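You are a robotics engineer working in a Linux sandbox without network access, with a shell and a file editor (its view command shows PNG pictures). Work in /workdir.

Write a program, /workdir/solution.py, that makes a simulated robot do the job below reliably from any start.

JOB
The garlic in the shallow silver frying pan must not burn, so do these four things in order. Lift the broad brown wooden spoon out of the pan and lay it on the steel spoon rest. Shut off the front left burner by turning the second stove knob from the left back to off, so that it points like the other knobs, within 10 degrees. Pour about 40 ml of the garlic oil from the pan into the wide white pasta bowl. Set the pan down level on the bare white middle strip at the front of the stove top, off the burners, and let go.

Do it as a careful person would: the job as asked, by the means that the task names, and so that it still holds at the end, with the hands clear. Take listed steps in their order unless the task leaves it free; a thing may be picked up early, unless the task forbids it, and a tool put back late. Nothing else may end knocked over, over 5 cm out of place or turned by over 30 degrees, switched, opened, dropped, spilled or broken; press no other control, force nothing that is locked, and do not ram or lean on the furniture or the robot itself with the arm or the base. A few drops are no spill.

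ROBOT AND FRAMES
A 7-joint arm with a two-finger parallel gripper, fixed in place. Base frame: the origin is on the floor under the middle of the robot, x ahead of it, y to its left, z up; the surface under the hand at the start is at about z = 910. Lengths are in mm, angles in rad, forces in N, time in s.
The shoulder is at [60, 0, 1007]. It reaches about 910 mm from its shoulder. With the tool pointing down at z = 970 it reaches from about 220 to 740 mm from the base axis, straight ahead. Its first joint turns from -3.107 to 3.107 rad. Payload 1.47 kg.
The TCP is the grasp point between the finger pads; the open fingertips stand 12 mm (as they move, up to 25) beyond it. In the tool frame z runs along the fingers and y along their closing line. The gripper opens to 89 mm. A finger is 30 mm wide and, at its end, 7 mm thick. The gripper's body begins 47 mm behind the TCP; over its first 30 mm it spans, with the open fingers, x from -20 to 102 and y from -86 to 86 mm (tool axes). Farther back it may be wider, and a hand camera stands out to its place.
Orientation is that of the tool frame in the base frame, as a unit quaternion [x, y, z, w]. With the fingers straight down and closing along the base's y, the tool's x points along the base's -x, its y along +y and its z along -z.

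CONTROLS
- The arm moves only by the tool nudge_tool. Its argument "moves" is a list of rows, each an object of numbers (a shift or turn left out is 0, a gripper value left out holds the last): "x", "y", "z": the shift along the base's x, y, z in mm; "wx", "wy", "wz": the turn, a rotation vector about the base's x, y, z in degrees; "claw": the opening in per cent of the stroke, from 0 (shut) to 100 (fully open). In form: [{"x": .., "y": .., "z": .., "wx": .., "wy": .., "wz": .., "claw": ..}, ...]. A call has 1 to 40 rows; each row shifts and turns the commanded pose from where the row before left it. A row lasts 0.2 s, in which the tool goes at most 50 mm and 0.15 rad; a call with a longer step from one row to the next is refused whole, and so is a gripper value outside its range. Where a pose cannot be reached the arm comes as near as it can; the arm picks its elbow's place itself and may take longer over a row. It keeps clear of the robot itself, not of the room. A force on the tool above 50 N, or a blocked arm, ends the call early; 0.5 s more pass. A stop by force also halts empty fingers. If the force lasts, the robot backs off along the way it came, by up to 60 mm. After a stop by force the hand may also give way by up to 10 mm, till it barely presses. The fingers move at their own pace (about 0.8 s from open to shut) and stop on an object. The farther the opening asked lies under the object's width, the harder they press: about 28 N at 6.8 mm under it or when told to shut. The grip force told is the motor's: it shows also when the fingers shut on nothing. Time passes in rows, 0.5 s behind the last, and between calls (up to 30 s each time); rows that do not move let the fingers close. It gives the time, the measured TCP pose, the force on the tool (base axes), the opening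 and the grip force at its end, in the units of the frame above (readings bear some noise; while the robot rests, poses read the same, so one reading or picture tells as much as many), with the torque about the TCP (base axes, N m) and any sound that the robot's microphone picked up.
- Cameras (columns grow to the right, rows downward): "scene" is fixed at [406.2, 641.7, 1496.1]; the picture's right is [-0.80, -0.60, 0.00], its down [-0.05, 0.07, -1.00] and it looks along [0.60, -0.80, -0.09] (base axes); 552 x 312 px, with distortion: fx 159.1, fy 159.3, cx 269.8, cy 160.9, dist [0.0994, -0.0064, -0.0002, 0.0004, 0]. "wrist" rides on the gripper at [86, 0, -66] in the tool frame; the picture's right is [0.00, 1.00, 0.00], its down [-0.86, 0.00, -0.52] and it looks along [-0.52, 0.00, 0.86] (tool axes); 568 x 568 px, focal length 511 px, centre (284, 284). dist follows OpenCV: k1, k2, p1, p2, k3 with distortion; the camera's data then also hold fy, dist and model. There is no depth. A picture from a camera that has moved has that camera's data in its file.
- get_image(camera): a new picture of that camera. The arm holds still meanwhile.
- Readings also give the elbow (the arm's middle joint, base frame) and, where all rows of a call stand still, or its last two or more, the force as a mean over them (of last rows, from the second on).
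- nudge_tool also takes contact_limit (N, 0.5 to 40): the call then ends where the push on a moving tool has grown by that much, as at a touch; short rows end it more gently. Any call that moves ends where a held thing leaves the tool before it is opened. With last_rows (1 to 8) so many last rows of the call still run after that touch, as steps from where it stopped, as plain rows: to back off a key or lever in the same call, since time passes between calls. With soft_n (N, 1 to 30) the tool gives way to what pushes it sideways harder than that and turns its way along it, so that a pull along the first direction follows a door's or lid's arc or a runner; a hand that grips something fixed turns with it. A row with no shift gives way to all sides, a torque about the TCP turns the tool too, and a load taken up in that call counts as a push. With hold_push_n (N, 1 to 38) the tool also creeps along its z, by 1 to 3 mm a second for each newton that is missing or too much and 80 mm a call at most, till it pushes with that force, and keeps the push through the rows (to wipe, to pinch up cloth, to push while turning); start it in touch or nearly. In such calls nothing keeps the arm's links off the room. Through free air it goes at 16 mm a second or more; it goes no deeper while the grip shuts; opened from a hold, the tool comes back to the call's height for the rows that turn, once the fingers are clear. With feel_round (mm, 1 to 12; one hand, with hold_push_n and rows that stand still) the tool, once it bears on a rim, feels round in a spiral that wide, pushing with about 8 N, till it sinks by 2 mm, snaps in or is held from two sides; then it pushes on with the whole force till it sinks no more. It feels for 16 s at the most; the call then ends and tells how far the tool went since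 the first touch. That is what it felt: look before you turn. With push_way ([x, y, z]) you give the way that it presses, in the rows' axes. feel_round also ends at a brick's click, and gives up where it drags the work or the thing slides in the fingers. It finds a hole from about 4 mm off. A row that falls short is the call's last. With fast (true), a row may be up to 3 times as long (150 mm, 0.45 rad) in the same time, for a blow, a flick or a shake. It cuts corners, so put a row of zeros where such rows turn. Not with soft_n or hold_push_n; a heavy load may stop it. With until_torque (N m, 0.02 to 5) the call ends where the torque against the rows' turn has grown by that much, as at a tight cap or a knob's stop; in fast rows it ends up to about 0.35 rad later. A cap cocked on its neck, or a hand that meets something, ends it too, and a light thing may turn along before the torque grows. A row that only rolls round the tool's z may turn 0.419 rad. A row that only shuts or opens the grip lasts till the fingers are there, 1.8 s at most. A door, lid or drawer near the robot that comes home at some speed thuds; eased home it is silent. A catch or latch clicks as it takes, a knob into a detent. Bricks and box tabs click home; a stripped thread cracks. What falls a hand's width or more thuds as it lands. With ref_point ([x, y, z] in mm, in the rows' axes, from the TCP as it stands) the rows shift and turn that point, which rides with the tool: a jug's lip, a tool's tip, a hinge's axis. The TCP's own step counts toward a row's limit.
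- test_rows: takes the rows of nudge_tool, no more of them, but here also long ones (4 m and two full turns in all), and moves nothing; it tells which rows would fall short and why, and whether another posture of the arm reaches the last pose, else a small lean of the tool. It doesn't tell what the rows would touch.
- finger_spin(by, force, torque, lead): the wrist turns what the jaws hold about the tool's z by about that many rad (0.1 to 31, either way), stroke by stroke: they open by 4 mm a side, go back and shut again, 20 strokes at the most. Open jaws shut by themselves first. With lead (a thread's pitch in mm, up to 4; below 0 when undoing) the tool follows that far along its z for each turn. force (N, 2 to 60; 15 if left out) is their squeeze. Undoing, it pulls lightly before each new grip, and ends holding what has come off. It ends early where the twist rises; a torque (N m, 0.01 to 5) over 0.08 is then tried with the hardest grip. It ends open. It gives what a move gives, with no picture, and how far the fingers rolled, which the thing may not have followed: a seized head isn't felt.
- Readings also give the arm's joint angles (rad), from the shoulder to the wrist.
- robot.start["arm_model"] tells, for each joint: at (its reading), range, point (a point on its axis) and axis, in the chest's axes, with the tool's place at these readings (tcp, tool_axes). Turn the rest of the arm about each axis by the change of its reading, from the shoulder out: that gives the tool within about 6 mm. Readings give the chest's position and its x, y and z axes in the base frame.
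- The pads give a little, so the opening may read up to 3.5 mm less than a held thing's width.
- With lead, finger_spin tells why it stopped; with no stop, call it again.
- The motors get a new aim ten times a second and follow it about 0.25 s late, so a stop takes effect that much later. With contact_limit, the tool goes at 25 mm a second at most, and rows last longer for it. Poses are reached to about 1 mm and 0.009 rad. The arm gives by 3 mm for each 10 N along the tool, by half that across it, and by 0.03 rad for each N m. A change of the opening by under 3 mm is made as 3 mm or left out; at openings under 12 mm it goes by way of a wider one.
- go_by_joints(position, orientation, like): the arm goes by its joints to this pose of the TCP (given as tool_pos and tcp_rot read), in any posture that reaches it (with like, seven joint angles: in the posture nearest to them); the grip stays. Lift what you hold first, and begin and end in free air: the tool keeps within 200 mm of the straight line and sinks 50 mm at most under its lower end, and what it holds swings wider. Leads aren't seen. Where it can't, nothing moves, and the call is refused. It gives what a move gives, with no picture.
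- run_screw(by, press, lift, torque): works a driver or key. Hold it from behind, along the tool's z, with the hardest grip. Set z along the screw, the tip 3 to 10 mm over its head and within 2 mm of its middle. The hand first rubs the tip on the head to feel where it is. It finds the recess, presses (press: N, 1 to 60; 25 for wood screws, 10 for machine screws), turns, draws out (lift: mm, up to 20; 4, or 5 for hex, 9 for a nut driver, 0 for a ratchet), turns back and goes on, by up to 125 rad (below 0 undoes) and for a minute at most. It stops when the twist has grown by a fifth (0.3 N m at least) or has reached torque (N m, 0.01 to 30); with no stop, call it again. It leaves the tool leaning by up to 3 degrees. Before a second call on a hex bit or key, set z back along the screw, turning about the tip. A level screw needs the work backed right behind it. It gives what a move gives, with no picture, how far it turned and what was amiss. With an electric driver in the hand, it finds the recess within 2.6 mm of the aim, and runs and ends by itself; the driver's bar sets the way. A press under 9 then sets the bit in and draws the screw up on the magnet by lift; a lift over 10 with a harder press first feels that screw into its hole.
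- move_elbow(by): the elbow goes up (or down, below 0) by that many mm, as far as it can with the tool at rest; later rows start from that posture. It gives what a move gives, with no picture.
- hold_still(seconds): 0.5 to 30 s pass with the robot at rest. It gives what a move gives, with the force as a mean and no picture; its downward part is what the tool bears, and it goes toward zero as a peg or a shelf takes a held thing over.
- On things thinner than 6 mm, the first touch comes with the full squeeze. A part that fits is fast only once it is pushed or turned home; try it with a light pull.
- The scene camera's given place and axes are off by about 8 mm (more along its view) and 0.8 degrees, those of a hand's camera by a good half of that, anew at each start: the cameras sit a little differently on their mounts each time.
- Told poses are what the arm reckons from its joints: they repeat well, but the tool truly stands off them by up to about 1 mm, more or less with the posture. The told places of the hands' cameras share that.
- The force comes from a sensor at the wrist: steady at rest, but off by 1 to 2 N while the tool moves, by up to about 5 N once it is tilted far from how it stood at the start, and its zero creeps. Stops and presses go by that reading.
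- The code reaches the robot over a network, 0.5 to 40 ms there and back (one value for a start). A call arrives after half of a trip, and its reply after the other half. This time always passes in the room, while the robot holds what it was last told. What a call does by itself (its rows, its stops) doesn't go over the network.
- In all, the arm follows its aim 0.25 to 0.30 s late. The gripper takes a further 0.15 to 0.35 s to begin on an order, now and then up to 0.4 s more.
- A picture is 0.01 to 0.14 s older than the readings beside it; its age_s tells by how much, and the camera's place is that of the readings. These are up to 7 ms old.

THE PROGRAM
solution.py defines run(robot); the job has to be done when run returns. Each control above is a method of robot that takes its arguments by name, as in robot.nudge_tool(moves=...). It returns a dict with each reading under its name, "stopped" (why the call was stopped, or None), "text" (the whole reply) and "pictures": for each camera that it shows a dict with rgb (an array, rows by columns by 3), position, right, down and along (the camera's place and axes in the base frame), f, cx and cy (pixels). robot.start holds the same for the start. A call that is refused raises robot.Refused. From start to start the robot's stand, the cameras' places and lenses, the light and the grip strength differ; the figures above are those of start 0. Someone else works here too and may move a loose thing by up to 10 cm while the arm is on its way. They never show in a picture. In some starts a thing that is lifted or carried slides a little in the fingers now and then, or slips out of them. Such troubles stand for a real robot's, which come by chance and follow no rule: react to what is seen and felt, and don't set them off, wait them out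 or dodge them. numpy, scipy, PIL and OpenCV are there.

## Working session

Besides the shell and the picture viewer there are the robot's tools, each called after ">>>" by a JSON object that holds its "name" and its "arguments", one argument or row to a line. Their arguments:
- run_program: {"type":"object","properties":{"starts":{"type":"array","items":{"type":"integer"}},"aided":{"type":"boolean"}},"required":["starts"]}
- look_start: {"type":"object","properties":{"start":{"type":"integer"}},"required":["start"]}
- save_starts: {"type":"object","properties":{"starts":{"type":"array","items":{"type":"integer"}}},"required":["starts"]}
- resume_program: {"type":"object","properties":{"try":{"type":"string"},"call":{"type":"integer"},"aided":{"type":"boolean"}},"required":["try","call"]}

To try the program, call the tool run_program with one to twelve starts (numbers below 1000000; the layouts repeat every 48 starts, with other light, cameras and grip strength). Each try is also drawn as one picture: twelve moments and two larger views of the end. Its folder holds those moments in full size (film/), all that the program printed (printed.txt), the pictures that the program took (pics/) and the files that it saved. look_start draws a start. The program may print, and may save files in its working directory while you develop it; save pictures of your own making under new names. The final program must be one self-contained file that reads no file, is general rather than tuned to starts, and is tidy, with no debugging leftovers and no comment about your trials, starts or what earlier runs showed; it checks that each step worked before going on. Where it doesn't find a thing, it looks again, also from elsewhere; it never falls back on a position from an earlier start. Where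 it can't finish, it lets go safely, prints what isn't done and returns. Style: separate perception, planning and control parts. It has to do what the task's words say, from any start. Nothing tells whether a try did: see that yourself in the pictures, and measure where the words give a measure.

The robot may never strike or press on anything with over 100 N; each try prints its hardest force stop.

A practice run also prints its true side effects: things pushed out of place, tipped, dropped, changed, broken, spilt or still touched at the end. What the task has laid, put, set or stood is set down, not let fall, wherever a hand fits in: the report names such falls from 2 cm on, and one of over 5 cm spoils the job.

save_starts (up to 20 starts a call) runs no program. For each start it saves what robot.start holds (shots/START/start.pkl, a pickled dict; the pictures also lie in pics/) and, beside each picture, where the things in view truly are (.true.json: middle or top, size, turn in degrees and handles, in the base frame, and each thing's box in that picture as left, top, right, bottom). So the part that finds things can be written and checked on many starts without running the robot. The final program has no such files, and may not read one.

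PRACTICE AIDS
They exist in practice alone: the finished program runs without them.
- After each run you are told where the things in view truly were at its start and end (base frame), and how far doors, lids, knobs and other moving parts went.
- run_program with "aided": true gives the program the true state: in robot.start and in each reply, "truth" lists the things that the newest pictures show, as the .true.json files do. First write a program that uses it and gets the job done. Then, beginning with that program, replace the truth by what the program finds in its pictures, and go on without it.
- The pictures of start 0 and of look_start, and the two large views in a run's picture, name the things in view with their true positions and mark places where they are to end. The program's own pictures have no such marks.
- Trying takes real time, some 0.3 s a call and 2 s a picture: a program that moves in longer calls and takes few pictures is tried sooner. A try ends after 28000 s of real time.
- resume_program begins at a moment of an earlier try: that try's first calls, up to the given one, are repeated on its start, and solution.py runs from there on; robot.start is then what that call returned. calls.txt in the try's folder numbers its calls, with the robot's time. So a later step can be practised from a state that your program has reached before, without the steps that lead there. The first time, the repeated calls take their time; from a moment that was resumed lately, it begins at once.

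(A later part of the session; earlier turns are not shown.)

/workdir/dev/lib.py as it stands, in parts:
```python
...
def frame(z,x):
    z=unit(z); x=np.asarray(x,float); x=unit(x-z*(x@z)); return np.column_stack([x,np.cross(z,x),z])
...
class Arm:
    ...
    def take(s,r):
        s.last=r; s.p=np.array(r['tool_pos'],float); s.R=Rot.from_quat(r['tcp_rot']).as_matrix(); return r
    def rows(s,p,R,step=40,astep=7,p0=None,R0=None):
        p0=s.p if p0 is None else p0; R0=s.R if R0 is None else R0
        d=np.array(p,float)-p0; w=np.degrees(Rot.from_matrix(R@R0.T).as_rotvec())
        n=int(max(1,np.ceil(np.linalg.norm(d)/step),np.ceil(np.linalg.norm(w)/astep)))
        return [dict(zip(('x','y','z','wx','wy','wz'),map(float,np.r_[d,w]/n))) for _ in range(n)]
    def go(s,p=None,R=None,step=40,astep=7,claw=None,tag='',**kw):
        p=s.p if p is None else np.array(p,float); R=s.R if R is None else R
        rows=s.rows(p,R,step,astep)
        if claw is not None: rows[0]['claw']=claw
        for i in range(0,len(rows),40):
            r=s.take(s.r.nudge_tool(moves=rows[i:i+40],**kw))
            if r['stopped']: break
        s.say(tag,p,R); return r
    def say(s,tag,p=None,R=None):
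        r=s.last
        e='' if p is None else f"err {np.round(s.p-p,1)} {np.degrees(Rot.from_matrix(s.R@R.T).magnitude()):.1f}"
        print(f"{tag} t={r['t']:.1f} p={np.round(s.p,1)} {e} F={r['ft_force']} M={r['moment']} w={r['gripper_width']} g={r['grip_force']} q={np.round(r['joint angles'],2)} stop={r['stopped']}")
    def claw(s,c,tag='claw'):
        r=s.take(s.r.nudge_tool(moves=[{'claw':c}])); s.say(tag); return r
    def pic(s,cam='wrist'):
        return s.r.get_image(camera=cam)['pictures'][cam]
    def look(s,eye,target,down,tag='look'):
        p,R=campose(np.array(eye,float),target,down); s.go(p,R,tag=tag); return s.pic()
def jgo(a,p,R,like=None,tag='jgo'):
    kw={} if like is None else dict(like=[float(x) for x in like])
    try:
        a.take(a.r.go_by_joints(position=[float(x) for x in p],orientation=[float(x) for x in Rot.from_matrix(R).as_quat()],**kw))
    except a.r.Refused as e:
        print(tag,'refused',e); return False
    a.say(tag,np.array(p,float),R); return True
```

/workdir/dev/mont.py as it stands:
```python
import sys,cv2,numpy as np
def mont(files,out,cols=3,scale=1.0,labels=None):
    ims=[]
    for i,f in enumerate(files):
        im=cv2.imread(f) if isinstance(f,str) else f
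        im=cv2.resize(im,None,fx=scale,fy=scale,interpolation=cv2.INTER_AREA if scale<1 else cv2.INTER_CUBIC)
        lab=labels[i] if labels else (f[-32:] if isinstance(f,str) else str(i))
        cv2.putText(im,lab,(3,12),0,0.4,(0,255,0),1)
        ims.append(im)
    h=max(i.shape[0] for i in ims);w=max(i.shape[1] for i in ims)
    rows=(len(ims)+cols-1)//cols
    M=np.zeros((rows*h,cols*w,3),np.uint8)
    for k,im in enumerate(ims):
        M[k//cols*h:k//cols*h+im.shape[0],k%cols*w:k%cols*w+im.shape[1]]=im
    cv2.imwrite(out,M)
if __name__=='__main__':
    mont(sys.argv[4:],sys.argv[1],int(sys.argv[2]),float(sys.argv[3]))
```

View /tmp/a.png

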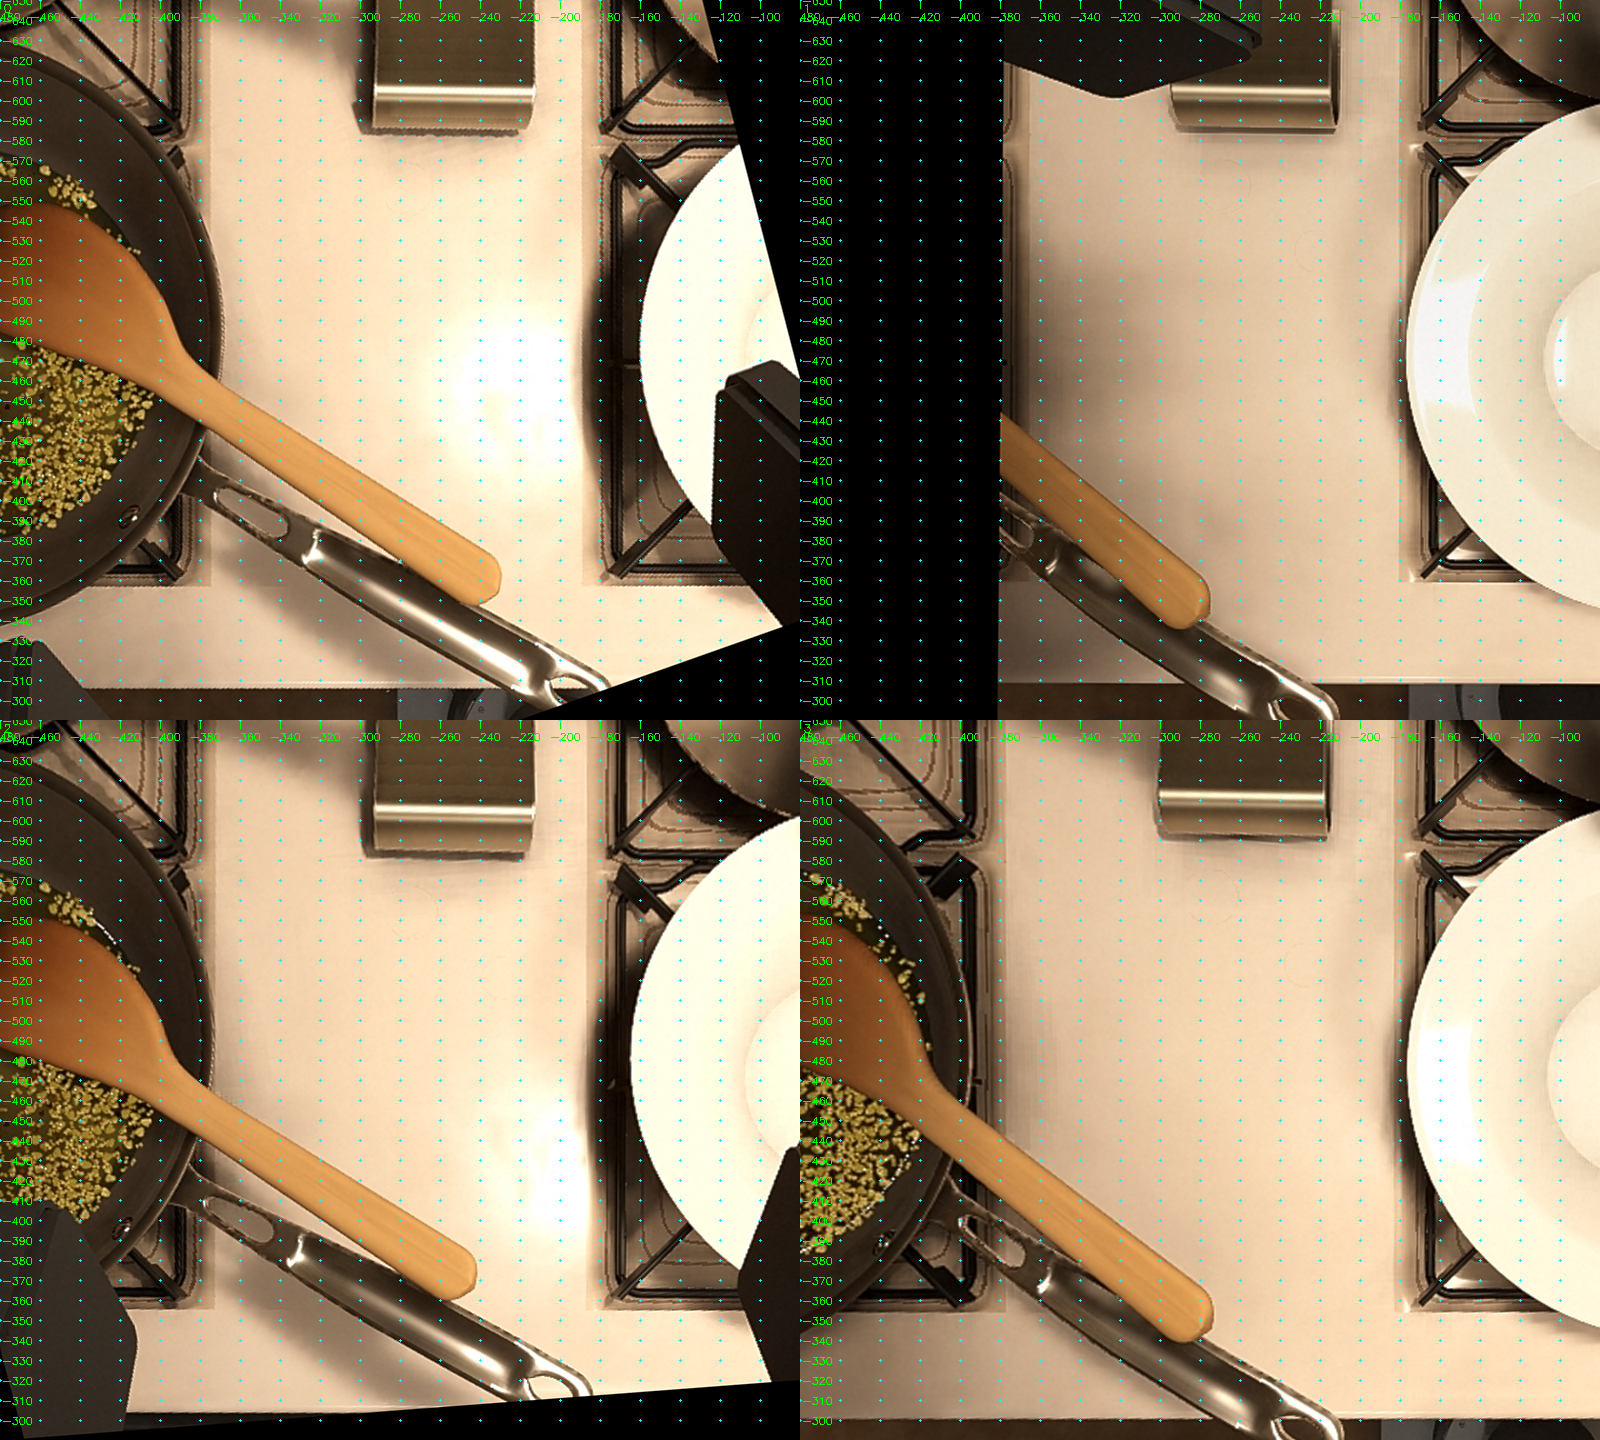

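```bash
cd /workdir; cat >> dev/lib.py <<'E'
def d(yaw,el=0): 
    y,e=np.radians([yaw,el]); return np.array([np.cos(y)*np.cos(e),np.sin(y)*np.cos(e),np.sin(e)])
def pitched(yaw,pitch):
    "tool points away from direction yaw, down by pitch; camera on top/far side"
    return frame(-d(yaw,pitch),d(yaw,pitch+90))
def orbit(a,t,yaw,el,dist,tag='o'):
    t=np.array(t,float); eye=t+dist*d(yaw,el)
    return a.look(eye,t,d(yaw,el-90),tag=f'{tag} {yaw} {el}')
def truth(r,*names):
    for t in r.get('truth',[]):
        if any(n in t['name'] for n in names): print('   ',{k:v for k,v in t.items() if k not in('box',)})
E
cat > solution.py <<'E'
import sys; sys.path.insert(0,'/workdir/dev')
from lib import *
def run(robot):
    a=Arm(robot)
    jgo(a,[250,-400,1180],pitched(120,80),like=[-1.1,-0.3,0,1.7,0,1.3,0])
    a.go([260,-490,1100],pitched(150,90))
    for c in (60,40,25,0):
        a.claw(c)
        a.go([260,-490,950],pitched(150,90))
        a.go([260,-490,915],step=1,contact_limit=3,tag='touch')
        a.take(robot.hold_still(seconds=0.5)); a.say('still')
        a.go([260,-490,950])
    a.go([260,-490,1100],claw=42)
    # spoon
    ax=d(147,18); g=np.array([369,-452,985.])+ax*118+d(57)*4.5
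    R=pitched(147,60); nrm=d(147,108)
    tip=g+nrm*(15*np.cos(np.radians(42))-6)
    p=tip-R[:,2]*24
    a.go(p+[0,0,70],R); a.pic()
    a.go(p+nrm*20,R)
    a.go(p,R,step=3,contact_limit=4,tag='down'); a.pic()
    a.claw(0); a.pic()
    a.go(a.p+[0,0,30],step=10,tag='lift'); a.pic()
    a.go(a.p+[0,0,50],step=20,tag='lift'); r=robot.get_image(camera='wrist'); truth(r,'spoon'); a.pic('scene')
E
```

```text
(no output)
```

>>> {"name": "run_program", "arguments": {
  "starts": [0],
  "aided": true
}}

```text
start 0: the program ran to its end; ended at 44 s after 35 calls; force stops 0; side effects: wooden spoon is still touched; picture: runs/007_start0/film.png
truly, at the start (base frame, mm): wooden spoon middle [369.0, -452.0, 985.0], turned 147.0 degrees; spoon rest middle [252.0, -711.0, 930.0], turned -91.0 degrees; front left burner knob middle [485.0, -303.0, 838.0], turned to 90.0 degrees (shut 0.0, open 165.0); frying pan middle [408.0, -429.0, 978.0], turned 152.0 degrees; pasta bowl middle [62.0, -469.0, 956.0], turned 180.0 degrees; stove middle strip top [281.0, -435.0, 914.0], turned 180.0 degrees; burner grate middle [62.0, -472.0, 922.0], turned 180.0 degrees; stock pot lid middle [62.0, -699.0, 1094.0], turned -90.0 degrees; stock pot middle [62.0, -699.0, 1003.0], turned -90.0 degrees; burner grate middle [62.0, -696.0, 922.0], turned 0.0 degrees; oven knob middle [283.0, -303.0, 838.0], turned to 0.0 degrees (shut 0.0, open 265.0); burner grate middle [500.0, -472.0, 922.0], turned -180.0 degrees
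truly, at the end (base frame, mm): wooden spoon middle [357.0, -443.0, 1033.0], turned 148.0 degrees; spoon rest middle [252.0, -711.0, 930.0], turned -91.0 degrees; front left burner knob middle [485.0, -303.0, 838.0], turned to 90.0 degrees (shut 0.0, open 165.0); frying pan middle [408.0, -429.0, 978.0], turned 152.0 degrees; pasta bowl middle [62.0, -469.0, 956.0], turned 180.0 degrees; stove middle strip top [281.0, -435.0, 914.0], turned 180.0 degrees; oven knob middle [283.0, -303.0, 838.0], turned to 0.0 degrees (shut 0.0, open 265.0); burner grate middle [62.0, -472.0, 922.0], turned 180.0 degrees; burner grate middle [500.0, -472.0, 922.0], turned 180.0 degrees; stock pot lid middle [62.0, -699.0, 1094.0], turned -90.0 degrees; stock pot middle [62.0, -699.0, 1003.0], turned -90.0 degrees; saucepan middle [425.0, -684.0, 993.0], turned 155.0 degrees; burner grate middle [62.0, -696.0, 922.0], turned 0.0 degrees; cast iron griddle middle [552.0, -699.0, 1027.0], turned 30.0 degrees; back left burner knob middle [585.0, -303.0, 838.0], turned to 0.0 degrees (shut 0.0, open 165.0); burner grate middle [500.0, -696.0, 922.0], turned 0.0 degrees
truly, parts that move: front left burner knob turns from 0 (shut) to 165 (open) degrees: 90 at the start, 90 to 90 on the way, 90 at the end; oven knob turns from 0 (shut) to 265 (open) degrees: 0 at the start, 0 to 0 on the way, 0 at the end; back left burner knob turns from 0 (shut) to 165 (open) degrees: 0 at the start, 0 to 0 on the way, 0 at the end
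 -0.1, -0.1] M=[0.01, 0.0, -0.01] w=22.0 g=0.1 q=[-1.08  0.21 -0.12  1.83  0.03  1.1  -0.68] stop=None
claw t=28.5 p=[ 259.8 -490.2  949.8]  F=[0.0, -0.3, -0.1] M=[0.04, 0.01, -0.01] w=0.0 g=22.9 q=[-1.08  0.21 -0.12  1.83  0.03  1.1  -0.68] stop=None
 t=29.2 p=[ 259.8 -490.2  949.8] err [-0.2 -0.2 -0.2] 0.3 F=[0.0, -0.1, 0.0] M=[0.01, 0.01, -0.01] w=0.0 g=23.0 q=[-1.08  0.21 -0.12  1.83  0.03  1.1  -0.68] stop=None
touch t=32.6 p=[ 260.  -490.2  938. ] err [ 0.  -0.2 23. ] 0.2 F=[0.2, 0.3, 0.7] M=[0.01, 0.01, 0.0] w=0.0 g=22.8 q=[-1.08  0.22 -0.12  1.85  0.03  1.07 -0.68] stop=stopped in row 14: the force on the tool changed by as much as was asked; the commanded pose now lies on the row's line, as far along as the tool got
still t=33.6 p=[ 259.8 -490.4  938. ]  F=[0.0, 0.0, 0.4] M=[0.01, -0.01, 0.0] w=0.0 g=22.6 q=[-1.08  0.22 -0.12  1.85  0.03  1.07 -0.68] stop=None
 t=34.4 p=[ 260.8 -489.5  949.6] err [ 0.8  0.5 -0.4] 0.2 F=[0.0, 0.2, -0.1] M=[-0.03, 0.0, 0.0] w=0.0 g=23.1 q=[-1.07  0.21 -0.12  1.83  0.03  1.1  -0.68] stop=None
 t=35.7 p=[ 259.5 -489.9 1100.1] err [-0.5  0.1  0.1] 0.0 F=[-0.2, -0.3, -0.5] M=[0.04, -0.01, 0.0] w=36.9 g=0.1 q=[-1.06  0.19 -0.14  1.43  0.03  1.52 -0.68] stop=None
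 t=37.3 p=[ 268.3 -381.3 1116.8] err [-0.3  0.1 -0.3] 0.4 F=[0.9, -0.6, 0.2] M=[0.1, 0.13, 0.01] w=36.9 g=0.1 q=[-1.06 -0.48 -0.12  2.24  0.28  0.96 -0.71] stop=None
 t=38.2 p=[ 274.  -384.7 1066.9] err [0.2 0.1 0.7] 0.3 F=[1.2, -1.0, 0.5] M=[0.14, 0.2, 0.01] w=36.9 g=0.0 q=[-1.03 -0.46 -0.12  2.37  0.31  0.81 -0.74] stop=None
down t=40.2 p=[ 267.9 -381.9 1047.1] err [-0.7 -0.5 -0. ] 0.3 F=[1.2, -0.8, 0.7] M=[0.13, 0.21, 0.0] w=36.9 g=0.0 q=[-1.03 -0.47 -0.13  2.43  0.32  0.76 -0.77] stop=None
claw t=41.6 p=[ 267.9 -382.  1047.2]  F=[1.3, -0.7, 0.6] M=[0.1, 0.2, -0.01] w=22.0 g=27.8 q=[-1.03 -0.47 -0.14  2.43  0.32  0.76 -0.78] stop=None
lift t=42.8 p=[ 268.  -381.6 1077.5] err [0.1 0.4 0.3] 0.0 F=[1.0, -0.9, 0.2] M=[0.14, 0.2, -0.01] w=22.0 g=27.6 q=[-1.03 -0.48 -0.14  2.35  0.3   0.85 -0.74] stop=None
lift t=43.9 p=[ 269.  -381.7 1127.7] err [ 1.  -0.1  0.2] 0.3 F=[1.1, -0.9, 0.3] M=[0.19, 0.24, 0.01] w=22.0 g=28.1 q=[-1.03 -0.48 -0.14  2.21  0.26  0.98 -0.69] stop=None
    {'name': 'wooden spoon', 'centre': [357.0, -443.0, 1033.0], 'size': [305.0, 72.0, 10.0], 'yaw': 148.0, 'tilt': 34, 'foot_top_z': [943.0, 1123.0]}
    {'name': 'spoon rest', 'centre': [252.0, -711.0, 930.0], 'size': [245.0, 118.0, 31.0], 'yaw': -91.0, 'tilt': 0, 'foot_top_z': [914.0, 945.0]}
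```

```bash
cd /workdir/runs/007_start0; grep -E "still" printed.txt | cut -c1-120; cd pics; python3 /workdir/dev/mont.py /tmp/a.png 3 1 $(ls *.png | tail -6)
```

```text
still t=12.3 p=[ 260.7 -489.9  936.1]  F=[-0.1, -0.1, 0.4] M=[0.02, -0.01, 0.0] w=52.8 g=0.1 q=[-1.08  0.22 -0.11  1.85 
still t=19.5 p=[ 259.9 -490.   938.1]  F=[-0.1, 0.1, 0.3] M=[0.0, -0.01, 0.0] w=36.0 g=0.0 q=[-1.08  0.22 -0.11  1.85  0
still t=26.6 p=[ 260.9 -489.8  938.9]  F=[-0.1, 0.2, 0.2] M=[-0.02, 0.0, 0.0] w=22.0 g=0.0 q=[-1.08  0.22 -0.11  1.85  0
still t=33.6 p=[ 259.8 -490.4  938. ]  F=[0.0, 0.0, 0.4] M=[0.01, -0.01, 0.0] w=0.0 g=22.6 q=[-1.08  0.22 -0.12  1.85  0
```

View /tmp/a.png

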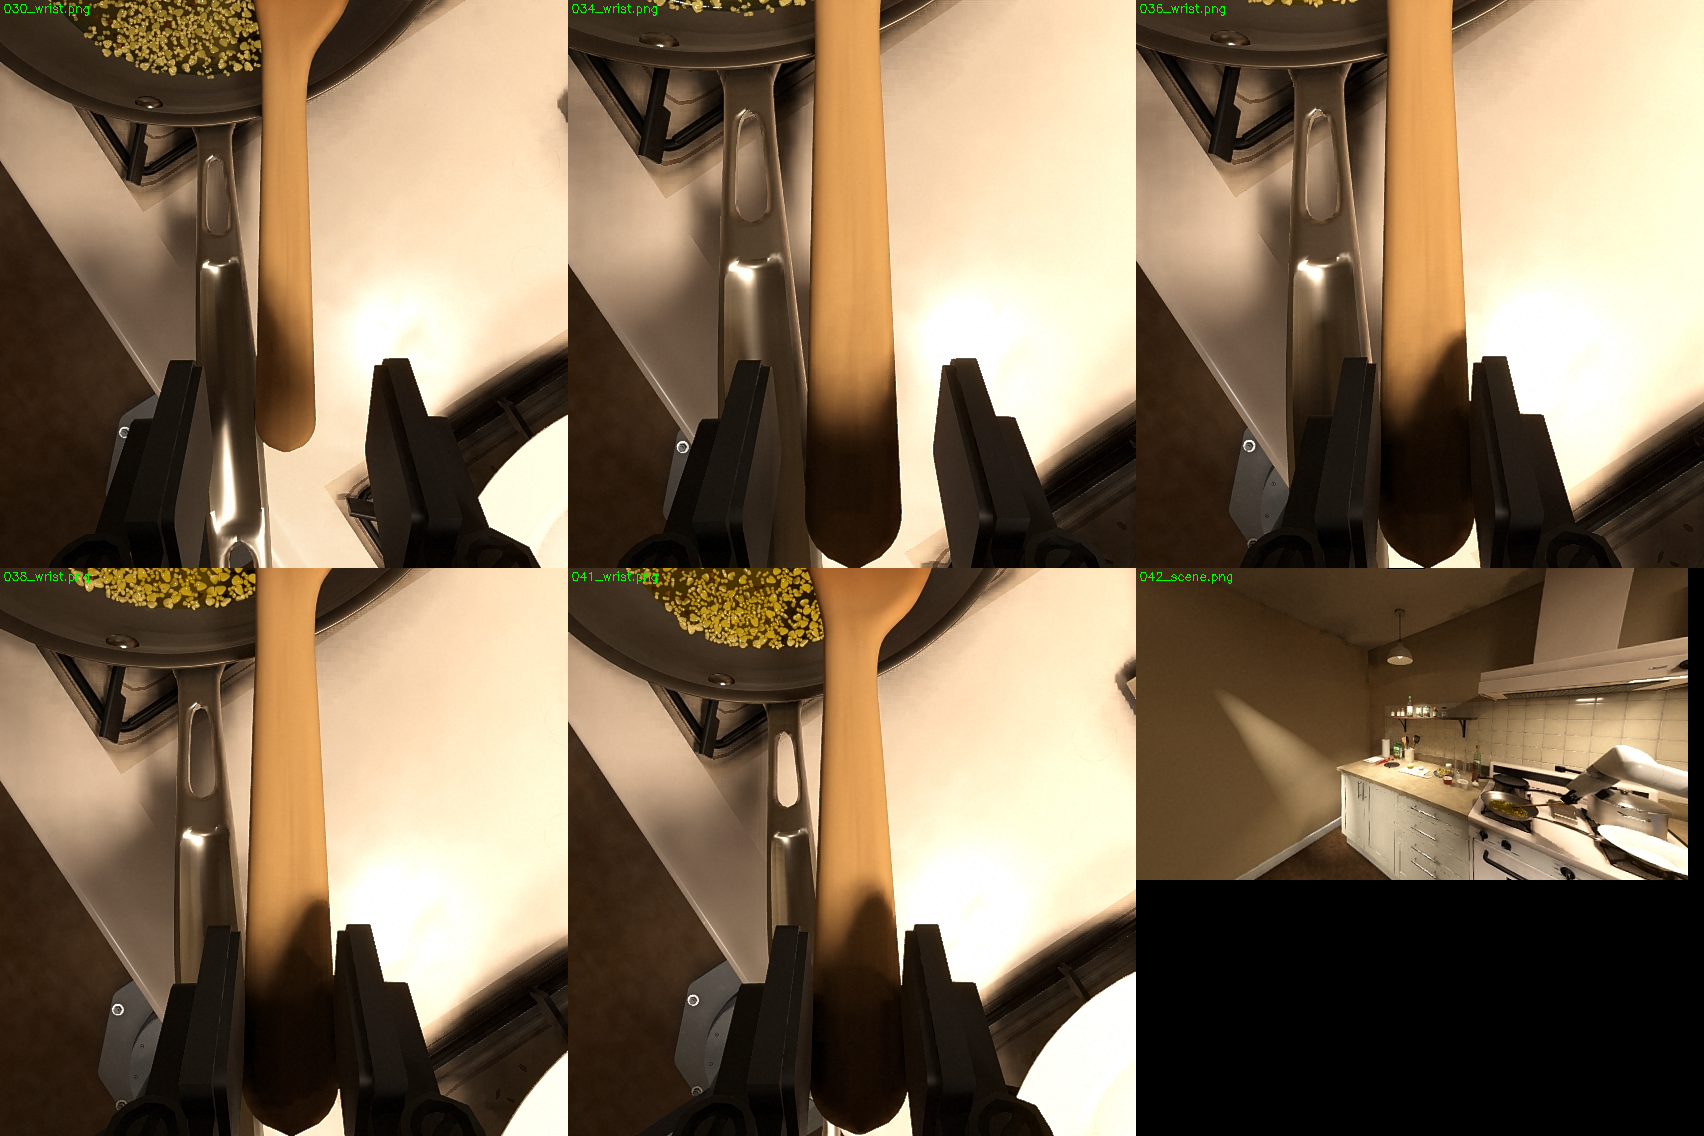

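View /workdir/runs/007_start0/film.png

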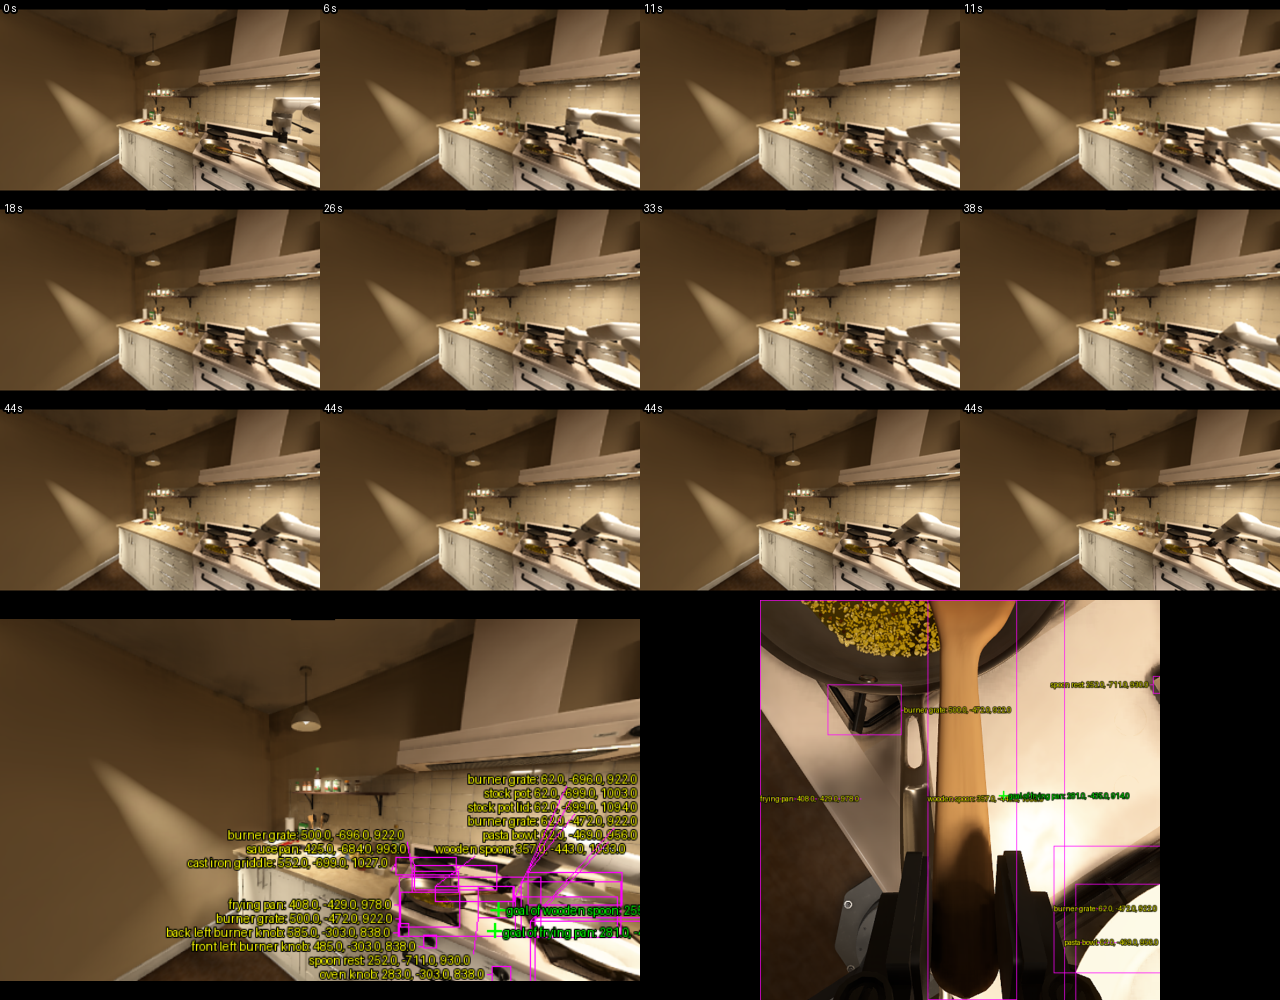

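```bash
cd /workdir; cat >> dev/lib.py <<'E'
def tget(a,name,cam='wrist'):
    r=a.r.get_image(camera=cam)
    for t in r.get('truth',[]):
        if t['name']==name: return t
E
cat > solution.py <<'E'
import sys; sys.path.insert(0,'/workdir/dev')
from lib import *
def run(robot):
    a=Arm(robot)
    jgo(a,[250,-400,1180],pitched(120,80),like=[-1.1,-0.3,0,1.7,0,1.3,0])
    a.claw(38)
    for s,pitch,depth in ((105,108,6),(105,90,8),(105,75,9),(80,60,16),(105,45,14)):
        t=tget(a,'wooden spoon'); print('TEST',s,pitch,depth,t)
        yaw=t['yaw']; ax=d(yaw,t['tilt']); g=np.array(t['centre'])+ax*s+d(yaw-90)*4.5
        R=pitched(yaw,pitch); nrm=d(yaw,t['tilt']+90)
        tip=g+nrm*(15*abs(np.cos(np.radians(pitch-t['tilt'])))-depth)
        p=tip-R[:,2]*24.5
        a.go(p+nrm*50,R)
        a.go(p+nrm*20,R)
        a.go(p,R,step=3,contact_limit=3,tag='down'); p=a.p.copy()
        a.claw(0)
        a.go(a.p+[0,0,30],step=10,tag='lift'); print(tget(a,'wooden spoon'))
        a.take(robot.hold_still(seconds=5)); print(tget(a,'wooden spoon'))
        a.go(p,step=5); a.claw(38); a.go(p+nrm*50)
E
```

```text
(no output)
```

>>> {"name": "run_program", "arguments": {
  "starts": [0],
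  "aided": true
}}

```text
start 0: the program ran to its end; ended at 85 s after 62 calls; force stops 0; side effects: none; picture: runs/008_start0/film.png
truly, at the start (base frame, mm): wooden spoon middle [369.0, -452.0, 985.0], turned 147.0 degrees; spoon rest middle [252.0, -711.0, 930.0], turned -91.0 degrees; front left burner knob middle [485.0, -303.0, 838.0], turned to 90.0 degrees (shut 0.0, open 165.0); frying pan middle [408.0, -429.0, 978.0], turned 152.0 degrees; pasta bowl middle [62.0, -469.0, 956.0], turned 180.0 degrees; stove middle strip top [281.0, -435.0, 914.0], turned 180.0 degrees; burner grate middle [62.0, -472.0, 922.0], turned 180.0 degrees; stock pot lid middle [62.0, -699.0, 1094.0], turned -90.0 degrees; stock pot middle [62.0, -699.0, 1003.0], turned -90.0 degrees; burner grate middle [62.0, -696.0, 922.0], turned 0.0 degrees; oven knob middle [283.0, -303.0, 838.0], turned to 0.0 degrees (shut 0.0, open 265.0); burner grate middle [500.0, -472.0, 922.0], turned -180.0 degrees
truly, at the end (base frame, mm): wooden spoon middle [369.0, -454.0, 985.0], turned 147.0 degrees; spoon rest middle [252.0, -711.0, 930.0], turned -91.0 degrees; front left burner knob middle [485.0, -303.0, 838.0], turned to 90.0 degrees (shut 0.0, open 165.0); frying pan middle [407.0, -429.0, 978.0], turned 153.0 degrees; pasta bowl middle [62.0, -469.0, 956.0], turned 180.0 degrees; stove middle strip top [281.0, -435.0, 914.0], turned 180.0 degrees; oven knob middle [283.0, -303.0, 838.0], turned to 0.0 degrees (shut 0.0, open 265.0); burner grate middle [500.0, -473.0, 922.0], turned -180.0 degrees; burner grate middle [62.0, -472.0, 922.0], turned 180.0 degrees; saucepan middle [425.0, -684.0, 993.0], turned 155.0 degrees; stock pot middle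 [62.0, -699.0, 1003.0], turned -90.0 degrees; back left burner knob middle [585.0, -303.0, 838.0], turned to 0.0 degrees (shut 0.0, open 165.0); cast iron griddle middle [552.0, -699.0, 1027.0], turned 30.0 degrees; burner grate middle [500.0, -696.0, 922.0], turned 0.0 degrees; burner grate middle [62.0, -696.0, 922.0], turned 0.0 degrees
truly, parts that move: front left burner knob turns from 0 (shut) to 165 (open) degrees: 90 at the start, 90 to 90 on the way, 90 at the end; oven knob turns from 0 (shut) to 265 (open) degrees: 0 at the start, 0 to 0 on the way, 0 at the end; back left burner knob turns from 0 (shut) to 165 (open) degrees: 0 at the start, 0 to 0 on the way, 0 at the end
[369.0, -452.0, 1014.0], 'size': [305.0, 72.0, 10.0], 'yaw': 147.0, 'tilt': 18, 'foot_top_z': [963.0, 1066.0]}
 t=67.0 p=[ 297.9 -400.5 1031.8] err [-0.1 -0.1  0.4] 0.1 F=[1.3, -1.0, 0.5] M=[0.16, 0.21, 0.01] w=20.8 g=27.7 q=[-1.02 -0.35 -0.09  2.38  0.36  0.69 -0.77] stop=None
claw t=68.1 p=[ 297.9 -400.6 1031.3]  F=[1.5, -1.0, 1.9] M=[0.16, 0.24, -0.01] w=34.0 g=0.0 q=[-1.02 -0.35 -0.09  2.38  0.36  0.68 -0.77] stop=None
 t=69.1 p=[ 311.7 -408.5 1078.2] err [ 0.7  0.3 -0.8] 0.1 F=[1.4, -0.9, 0.5] M=[0.13, 0.22, 0.0] w=34.0 g=0.1 q=[-1.02 -0.33 -0.08  2.23  0.32  0.8  -0.7 ] stop=None
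TEST 105 45 14 {'name': 'wooden spoon', 'centre': [370.0, -453.0, 985.0], 'size': [305.0, 72.0, 10.0], 'yaw': 147.0, 'tilt': 18, 'foot_top_z': [934.0, 1036.0]}
 t=70.3 p=[ 286.9 -394.  1082.7] err [-0.1 -0.3  1. ] 0.3 F=[2.5, -1.1, 1.4] M=[0.21, 0.38, -0.03] w=34.0 g=0.1 q=[-0.92 -0.53 -0.22  2.49  0.56  0.56 -0.96] stop=None
 t=71.0 p=[ 279.4 -387.9 1053. ] err [ 0.2  0.8 -0.2] 0.3 F=[2.1, -0.9, 1.1] M=[0.16, 0.32, -0.04] w=34.0 g=0.2 q=[-0.92 -0.54 -0.22  2.56  0.62  0.51 -1.03] stop=None
down t=73.5 p=[ 273.9 -385.9 1035.7] err [-0.1 -0.6  1.5] 0.4 F=[2.3, -1.3, 2.4] M=[0.2, 0.29, -0.01] w=34.0 g=0.4 q=[-0.9  -0.54 -0.25  2.6   0.65  0.47 -1.08] stop=stopped in row 7: the force on the tool changed by as much as was asked; the commanded pose now lies on the row's line, as far along as the tool got
claw t=74.6 p=[ 274.  -385.9 1036.1]  F=[2.6, -0.6, 2.2] M=[0.13, 0.26, -0.01] w=21.6 g=27.9 q=[-0.9  -0.54 -0.25  2.6   0.65  0.47 -1.08] stop=None
lift t=75.8 p=[ 273.6 -386.  1065.4] err [-0.4 -0.1 -0.7] 0.6 F=[2.1, -0.9, 0.3] M=[0.19, 0.38, -0.04] w=21.6 g=27.9 q=[-0.95 -0.57 -0.22  2.55  0.58  0.55 -1.  ] stop=None
{'name': 'wooden spoon', 'centre': [369.0, -454.0, 1014.0], 'size': [305.0, 72.0, 10.0], 'yaw': 147.0, 'tilt': 17, 'foot_top_z': [963.0, 1066.0]}
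{'name': 'wooden spoon', 'centre': [369.0, -454.0, 1014.0], 'size': [305.0, 72.0, 10.0], 'yaw': 147.0, 'tilt': 18, 'foot_top_z': [963.0, 1065.0]}
 t=83.1 p=[ 273.6 -386.2 1036.3] err [-0.3 -0.3  0.6] 0.1 F=[2.4, -1.2, 1.0] M=[0.17, 0.35, -0.04] w=21.6 g=27.9 q=[-0.89 -0.54 -0.25  2.61  0.64  0.46 -1.08] stop=None
claw t=84.2 p=[ 273.6 -386.2 1036.3]  F=[2.2, -1.2, 0.9] M=[0.18, 0.32, -0.01] w=33.5 g=0.2 q=[-0.89 -0.54 -0.25  2.61  0.64  0.46 -1.08] stop=None
 t=85.2 p=[ 287.4 -393.8 1083.4] err [0.5 0.5 0.1] 0.1 F=[2.0, -0.9, 0.8] M=[0.13, 0.28, -0.04] w=33.5 g=0.1 q=[-0.94 -0.53 -0.2   2.48  0.56  0.56 -0.95] stop=None
```

```bash
cd /workdir/runs/008_start0; grep -E "TEST|down|claw|name" printed.txt | cut -c1-190
```

```text
claw t=4.4 p=[ 250.2 -399.9 1180.2]  F=[0.2, -0.3, 0.0] M=[0.04, 0.03, 0.0] w=34.0 g=0.1 q=[-1.1  -0.21 -0.03  1.7   0.01  1.48 -0.08] stop=None
TEST 105 108 6 {'name': 'wooden spoon', 'centre': [369.0, -452.0, 985.0], 'size': [305.0, 72.0, 10.0], 'yaw': 147.0, 'tilt': 18, 'foot_top_z': [934.0, 1036.0]}
down t=9.0 p=[ 292.9 -396.3 1034.9] err [ 0.4  0.7 -0.1] 0.3 F=[-0.7, 0.6, 0.2] M=[-0.08, -0.1, 0.01] w=34.0 g=0.1 q=[-1.    0.18  0.03  1.59 -0.12  1.66 -0.39] stop=None
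claw t=10.4 p=[ 293.  -396.3 1035. ]  F=[-0.5, 0.7, 0.1] M=[-0.11, -0.13, 0.02] w=21.6 g=27.5 q=[-1.    0.18  0.02  1.59 -0.12  1.66 -0.39] stop=None
{'name': 'wooden spoon', 'centre': [368.0, -452.0, 1014.0], 'size': [305.0, 72.0, 10.0], 'yaw': 147.0, 'tilt': 18, 'foot_top_z': [963.0, 1066.0]}
{'name': 'wooden spoon', 'centre': [369.0, -452.0, 1014.0], 'size': [305.0, 72.0, 10.0], 'yaw': 147.0, 'tilt': 18, 'foot_top_z': [963.0, 1066.0]}
claw t=20.0 p=[ 292.9 -396.5 1035.5]  F=[-0.6, 0.8, 0.2] M=[-0.12, -0.1, 0.02] w=34.4 g=0.1 q=[-0.99  0.19  0.02  1.59 -0.12  1.66 -0.39] stop=None
TEST 105 90 8 {'name': 'wooden spoon', 'centre': [369.0, -452.0, 985.0], 'size': [305.0, 72.0, 10.0], 'yaw': 147.0, 'tilt': 18, 'foot_top_z': [934.0, 1036.0]}
down t=25.0 p=[ 287.9 -392.  1038.3] err [ 1.1  1.3 -0.4] 0.5 F=[-0.2, 0.0, 0.2] M=[0.0, -0.03, 0.0] w=34.4 g=0.1 q=[-1.01 -0.08 -0.03  1.92 -0.01  1.31 -0.46] stop=None
claw t=26.4 p=[ 287.8 -392.1 1038.4]  F=[-0.1, 0.0, 0.1] M=[-0.01, -0.01, -0.01] w=21.6 g=28.1 q=[-1.01 -0.08 -0.03  1.92 -0.01  1.31 -0.46] stop=None
{'name': 'wooden spoon', 'centre': [369.0, -451.0, 1014.0], 'size': [305.0, 72.0, 10.0], 'yaw': 147.0, 'tilt': 18, 'foot_top_z': [962.0, 1065.0]}
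{'name': 'wooden spoon', 'centre': [369.0, -451.0, 1014.0], 'size': [305.0, 72.0, 10.0], 'yaw': 147.0, 'tilt': 18, 'foot_top_z': [963.0, 1066.0]}
claw t=36.0 p=[ 287.9 -391.9 1037.9]  F=[0.0, 0.0, 0.2] M=[0.0, 0.01, 0.0] w=33.5 g=0.1 q=[-1.   -0.09 -0.04  1.93 -0.01  1.3  -0.46] stop=None
TEST 105 75 9 {'name': 'wooden spoon', 'centre': [370.0, -451.0, 985.0], 'size': [305.0, 72.0, 10.0], 'yaw': 147.0, 'tilt': 18, 'foot_top_z': [934.0, 1036.0]}
down t=40.9 p=[ 283.7 -390.  1040.1] err [ 0.5 -0.8 -0.2] 0.4 F=[0.7, -0.3, 0.3] M=[0.05, 0.11, -0.01] w=33.5 g=0.0 q=[-1.07 -0.28 -0.03  2.19  0.14  1.   -0.58] stop=None
claw t=42.6 p=[ 283.7 -390.  1040.1]  F=[0.7, -0.4, 0.4] M=[0.06, 0.11, 0.0] w=21.6 g=27.8 q=[-1.07 -0.28 -0.03  2.19  0.14  1.   -0.58] stop=None
{'name': 'wooden spoon', 'centre': [369.0, -451.0, 1015.0], 'size': [305.0, 72.0, 10.0], 'yaw': 147.0, 'tilt': 18, 'foot_top_z': [963.0, 1066.0]}
{'name': 'wooden spoon', 'centre': [369.0, -451.0, 1014.0], 'size': [305.0, 72.0, 10.0], 'yaw': 147.0, 'tilt': 18, 'foot_top_z': [963.0, 1066.0]}
claw t=52.2 p=[ 284.3 -389.9 1040.5]  F=[0.6, -0.5, 0.2] M=[0.07, 0.09, 0.0] w=33.5 g=0.0 q=[-1.06 -0.28 -0.04  2.18  0.13  1.01 -0.58] stop=None
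TEST 80 60 16 {'name': 'wooden spoon', 'centre': [370.0, -452.0, 985.0], 'size': [305.0, 72.0, 10.0], 'yaw': 147.0, 'tilt': 18, 'foot_top_z': [934.0, 1036.0]}
down t=57.2 p=[ 298.  -400.4 1031.4] err [ 0.9 -1.1  5.1] 0.1 F=[1.5, -0.6, 1.7] M=[0.15, 0.21, 0.0] w=33.5 g=0.1 q=[-1.03 -0.35 -0.08  2.38  0.37  0.69 -0.78] stop=stopped in row 7: the for
claw t=58.3 p=[ 298.1 -400.3 1031.6]  F=[1.6, -0.6, 1.3] M=[0.1, 0.15, 0.03] w=20.8 g=27.7 q=[-1.03 -0.35 -0.08  2.38  0.37  0.69 -0.78] stop=None
{'name': 'wooden spoon', 'centre': [369.0, -452.0, 1015.0], 'size': [305.0, 72.0, 10.0], 'yaw': 147.0, 'tilt': 18, 'foot_top_z': [963.0, 1066.0]}
{'name': 'wooden spoon', 'centre': [369.0, -452.0, 1014.0], 'size': [305.0, 72.0, 10.0], 'yaw': 147.0, 'tilt': 18, 'foot_top_z': [963.0, 1066.0]}
claw t=68.1 p=[ 297.9 -400.6 1031.3]  F=[1.5, -1.0, 1.9] M=[0.16, 0.24, -0.01] w=34.0 g=0.0 q=[-1.02 -0.35 -0.09  2.38  0.36  0.68 -0.77] stop=None
TEST 105 45 14 {'name': 'wooden spoon', 'centre': [370.0, -453.0, 985.0], 'size': [305.0, 72.0, 10.0], 'yaw': 147.0, 'tilt': 18, 'foot_top_z': [934.0, 1036.0]}
down t=73.5 p=[ 273.9 -385.9 1035.7] err [-0.1 -0.6  1.5] 0.4 F=[2.3, -1.3, 2.4] M=[0.2, 0.29, -0.01] w=34.0 g=0.4 q=[-0.9  -0.54 -0.25  2.6   0.65  0.47 -1.08] stop=stopped in row 7: the fo
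claw t=74.6 p=[ 274.  -385.9 1036.1]  F=[2.6, -0.6, 2.2] M=[0.13, 0.26, -0.01] w=21.6 g=27.9 q=[-0.9  -0.54 -0.25  2.6   0.65  0.47 -1.08] stop=None
{'name': 'wooden spoon', 'centre': [369.0, -454.0, 1014.0], 'size': [305.0, 72.0, 10.0], 'yaw': 147.0, 'tilt': 17, 'foot_top_z': [963.0, 1066.0]}
{'name': 'wooden spoon', 'centre': [369.0, -454.0, 1014.0], 'size': [305.0, 72.0, 10.0], 'yaw': 147.0, 'tilt': 18, 'foot_top_z': [963.0, 1065.0]}
claw t=84.2 p=[ 273.6 -386.2 1036.3]  F=[2.2, -1.2, 0.9] M=[0.18, 0.32, -0.01] w=33.5 g=0.2 q=[-0.89 -0.54 -0.25  2.61  0.64  0.46 -1.08] stop=None
```

```bash
cd /workdir; cat > solution.py <<'E'
import sys; sys.path.insert(0,'/workdir/dev')
from lib import *
def sf(yaw,tilt): return np.column_stack([d(yaw,tilt),d(yaw+90),d(yaw,tilt+90)])
def run(robot):
    a=Arm(robot)
    jgo(a,[250,-400,1180],pitched(120,80),like=[-1.1,-0.3,0,1.7,0,1.3,0])
    a.claw(38)
    s,pitch,depth=110,65,10
    yaw=147; S=sf(147,18); o=np.array([369,-452,985.])+d(57)*4.5; g=o+S[:,0]*s
    R=pitched(yaw,pitch); nrm=S[:,2]
    p=g+nrm*(15*abs(np.cos(np.radians(pitch-18)))-depth)-R[:,2]*24.5
    a.go(p+nrm*50,R); a.go(p+nrm*15,R); a.go(p,R,step=3,contact_limit=3,tag='down'); a.claw(0)
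    tipT=a.R.T@(o-S[:,0]*152.5-a.p); ST=a.R.T@S
    def put(tip,yaw,tilt,**k):
        R=sf(yaw,tilt)@ST.T; return a.go(np.array(tip)-R@tipT,R,**k)
    a.go(a.p+[0,0,80],step=15,tag='lift')
    put([254,-570,1005],89,18,step=25,astep=5); a.pic()
    put([254,-580,975],89,18,step=25)
    put([250,-812,945],89,16,step=20); a.pic()
    put([250,-815,940],89,7,step=10,astep=2); print(tget(a,'wooden spoon'))
    put([250,-815,915],89,7,step=2,contact_limit=2.5,tag='lay'); print(tget(a,'wooden spoon'))
    a.claw(45);  print(tget(a,'wooden spoon'))
    a.go(a.p-a.R[:,2]*80); print(tget(a,'wooden spoon'))
    a.go([260,-380,1200],pitched(95,50)); a.pic()
    a.go([400,-250,1100],pitched(110,50))
    R=frame([0,-1,0],[1,0,0])
    print(robot.test_rows(moves=a.rows([485,-180,900],R))['text'])
    a.go([485,-150,950],frame(-d(90,15),[0,0,1])); a.pic()
    a.go([485,-170,838],frame([0,-1,0],[0,0,1])); a.pic()
    a.go([485,-170,838],R); a.pic(); a.pic('scene')
E
```

```text
(no output)
```

>>> {"name": "run_program", "arguments": {
  "starts": [0],
  "aided": true
}}

```text
start 0: the program ran to its end; ended at 35 s after 31 calls; force stops 0; side effects: none; picture: runs/009_start0/film.png
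truly, at the start (base frame, mm): wooden spoon middle [369.0, -452.0, 985.0], turned 147.0 degrees; spoon rest middle [252.0, -711.0, 930.0], turned -91.0 degrees; front left burner knob middle [485.0, -303.0, 838.0], turned to 90.0 degrees (shut 0.0, open 165.0); frying pan middle [408.0, -429.0, 978.0], turned 152.0 degrees; pasta bowl middle [62.0, -469.0, 956.0], turned 180.0 degrees; stove middle strip top [281.0, -435.0, 914.0], turned 180.0 degrees; burner grate middle [62.0, -472.0, 922.0], turned 180.0 degrees; stock pot lid middle [62.0, -699.0, 1094.0], turned -90.0 degrees; stock pot middle [62.0, -699.0, 1003.0], turned -90.0 degrees; burner grate middle [62.0, -696.0, 922.0], turned 0.0 degrees; oven knob middle [283.0, -303.0, 838.0], turned to 0.0 degrees (shut 0.0, open 265.0); burner grate middle [500.0, -472.0, 922.0], turned -180.0 degrees
truly, at the end (base frame, mm): wooden spoon middle [248.0, -663.0, 943.0], turned 89.0 degrees; spoon rest middle [252.0, -711.0, 930.0], turned -91.0 degrees; front left burner knob middle [485.0, -303.0, 838.0], turned to 90.0 degrees (shut 0.0, open 165.0); frying pan middle [408.0, -429.0, 978.0], turned 152.0 degrees; pasta bowl middle [62.0, -469.0, 956.0], turned 180.0 degrees; stove middle strip top [281.0, -435.0, 914.0], turned 180.0 degrees; back left burner knob middle [585.0, -303.0, 838.0], turned to 0.0 degrees (shut 0.0, open 165.0); oven knob middle [283.0, -303.0, 838.0], turned to 0.0 degrees (shut 0.0, open 265.0); burner grate middle [500.0, -473.0, 922.0], turned 180.0 degrees; oven door middle [283.0, -334.0, 515.0], turned to -0.0 degrees (shut 0.0, open 88.0)
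truly, parts that move: front left burner knob turns from 0 (shut) to 165 (open) degrees: 90 at the start, 90 to 90 on the way, 90 at the end; oven knob turns from 0 (shut) to 265 (open) degrees: 0 at the start, 0 to 0 on the way, 0 at the end; back left burner knob turns from 0 (shut) to 165 (open) degrees: 0 at the start, 0 to 0 on the way, 0 at the end; front right burner knob turns from 0 (shut) to 165 (open) degrees: 0 at the start, 0 to 0 on the way, 0 at the end; oven door turns from 0 (shut) to 88 (open) degrees: -0 at the start, -0 to -0 on the way, -0 at the end
, 0.3, -0.6] M=[0.06, 0.06, -0.03] w=21.6 g=28.0 q=[-1.35 -0.69  0.37  2.42 -0.01  1.    0.59] stop=None
 t=18.3 p=[ 253.8 -548.  1039.3] err [-0.9 -0.1  0.3] 0.0 F=[0.2, 0.0, -0.4] M=[0.1, 0.02, -0.02] w=21.6 g=28.3 q=[-1.49  0.04  0.31  1.95 -0.3   0.74  0.59] stop=None
 t=19.9 p=[ 255.  -539.9  991.2] err [ 0.1 -0.4 -0.3] 0.5 F=[0.7, -0.2, -0.5] M=[0.12, 0.09, -0.07] w=21.6 g=27.7 q=[-1.48  0.02  0.28  2.18 -0.58  0.42  0.87] stop=None
{'name': 'wooden spoon', 'centre': [249.0, -664.0, 958.0], 'size': [305.0, 72.0, 10.0], 'yaw': 89.0, 'tilt': 7, 'foot_top_z': [935.0, 981.0]}
lay t=22.7 p=[ 255.  -540.2  975.2] err [ 0.1 -0.7  8.7] 0.4 F=[0.5, -0.3, 0.0] M=[0.13, 0.08, -0.06] w=21.6 g=28.2 q=[-1.47  0.04  0.27  2.19 -0.68  0.39  0.96] stop=stopped in row 11: the force on the tool changed by as much as was asked; the commanded pose now lies on the row's line, as far along as the tool got
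{'name': 'wooden spoon', 'centre': [248.0, -664.0, 944.0], 'size': [305.0, 72.0, 10.0], 'yaw': 89.0, 'tilt': 6, 'foot_top_z': [923.0, 965.0]}
claw t=24.0 p=[ 255.1 -540.2  975.5]  F=[0.6, -0.3, 0.3] M=[0.05, 0.08, -0.06] w=39.6 g=0.0 q=[-1.47  0.04  0.27  2.19 -0.67  0.4   0.95] stop=None
{'name': 'wooden spoon', 'centre': [248.0, -663.0, 943.0], 'size': [305.0, 72.0, 10.0], 'yaw': 89.0, 'tilt': 8, 'foot_top_z': [917.0, 970.0]}
 t=25.4 p=[ 256.4 -492.4 1040.3] err [-0.   0.6  0.2] 0.0 F=[0.5, -0.3, 0.1] M=[0.05, 0.07, -0.05] w=39.6 g=0.0 q=[-1.41 -0.19  0.27  2.26 -0.44  0.54  0.78] stop=None
{'name': 'wooden spoon', 'centre': [248.0, -663.0, 943.0], 'size': [305.0, 72.0, 10.0], 'yaw': 89.0, 'tilt': 8, 'foot_top_z': [917.0, 970.0]}
 t=27.1 p=[ 259.7 -379.7 1200.4] err [-0.3  0.3  0.4] 0.2 F=[1.0, -0.3, 0.5] M=[0.08, 0.12, -0.11] w=39.6 g=0.1 q=[-1.25 -0.61  0.22  2.19 -0.21  0.92  0.52] stop=None
 t=28.9 p=[ 400.  -250.1 1099.4] err [ 0.  -0.1 -0.6] 0.3 F=[1.3, -0.6, 0.6] M=[0.12, 0.17, -0.09] w=39.6 g=0.1 q=[-1.06 -0.68  0.49  2.44 -0.15  0.74  0.74] stop=None
every row is in reach
 t=30.6 p=[ 485.5 -150.2  949.8] err [ 0.5 -0.2 -0.2] 0.2 F=[2.0, 0.4, 1.3] M=[0.15, 0.08, -0.29] w=39.6 g=0.0 q=[-1.62 -1.17  1.63  2.37 -0.22  0.74  1.77] stop=None
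 t=31.8 p=[ 484.6 -170.2  838.1] err [-0.4 -0.2  0.1] 0.1 F=[2.5, 0.7, 2.0] M=[0.3, 0.01, -0.36] w=39.6 g=0.0 q=[-1.75 -1.53  1.96  2.27 -0.16  0.73  2.07] stop=None
 t=35.0 p=[ 484.8 -170.4  838.4] err [-0.2 -0.4  0.4] 0.1 F=[2.2, 0.5, 2.1] M=[0.3, 0.0, -0.34] w=39.6 g=0.1 q=[-1.92 -1.2   2.06  2.23 -0.65  0.87  0.84] stop=None
```

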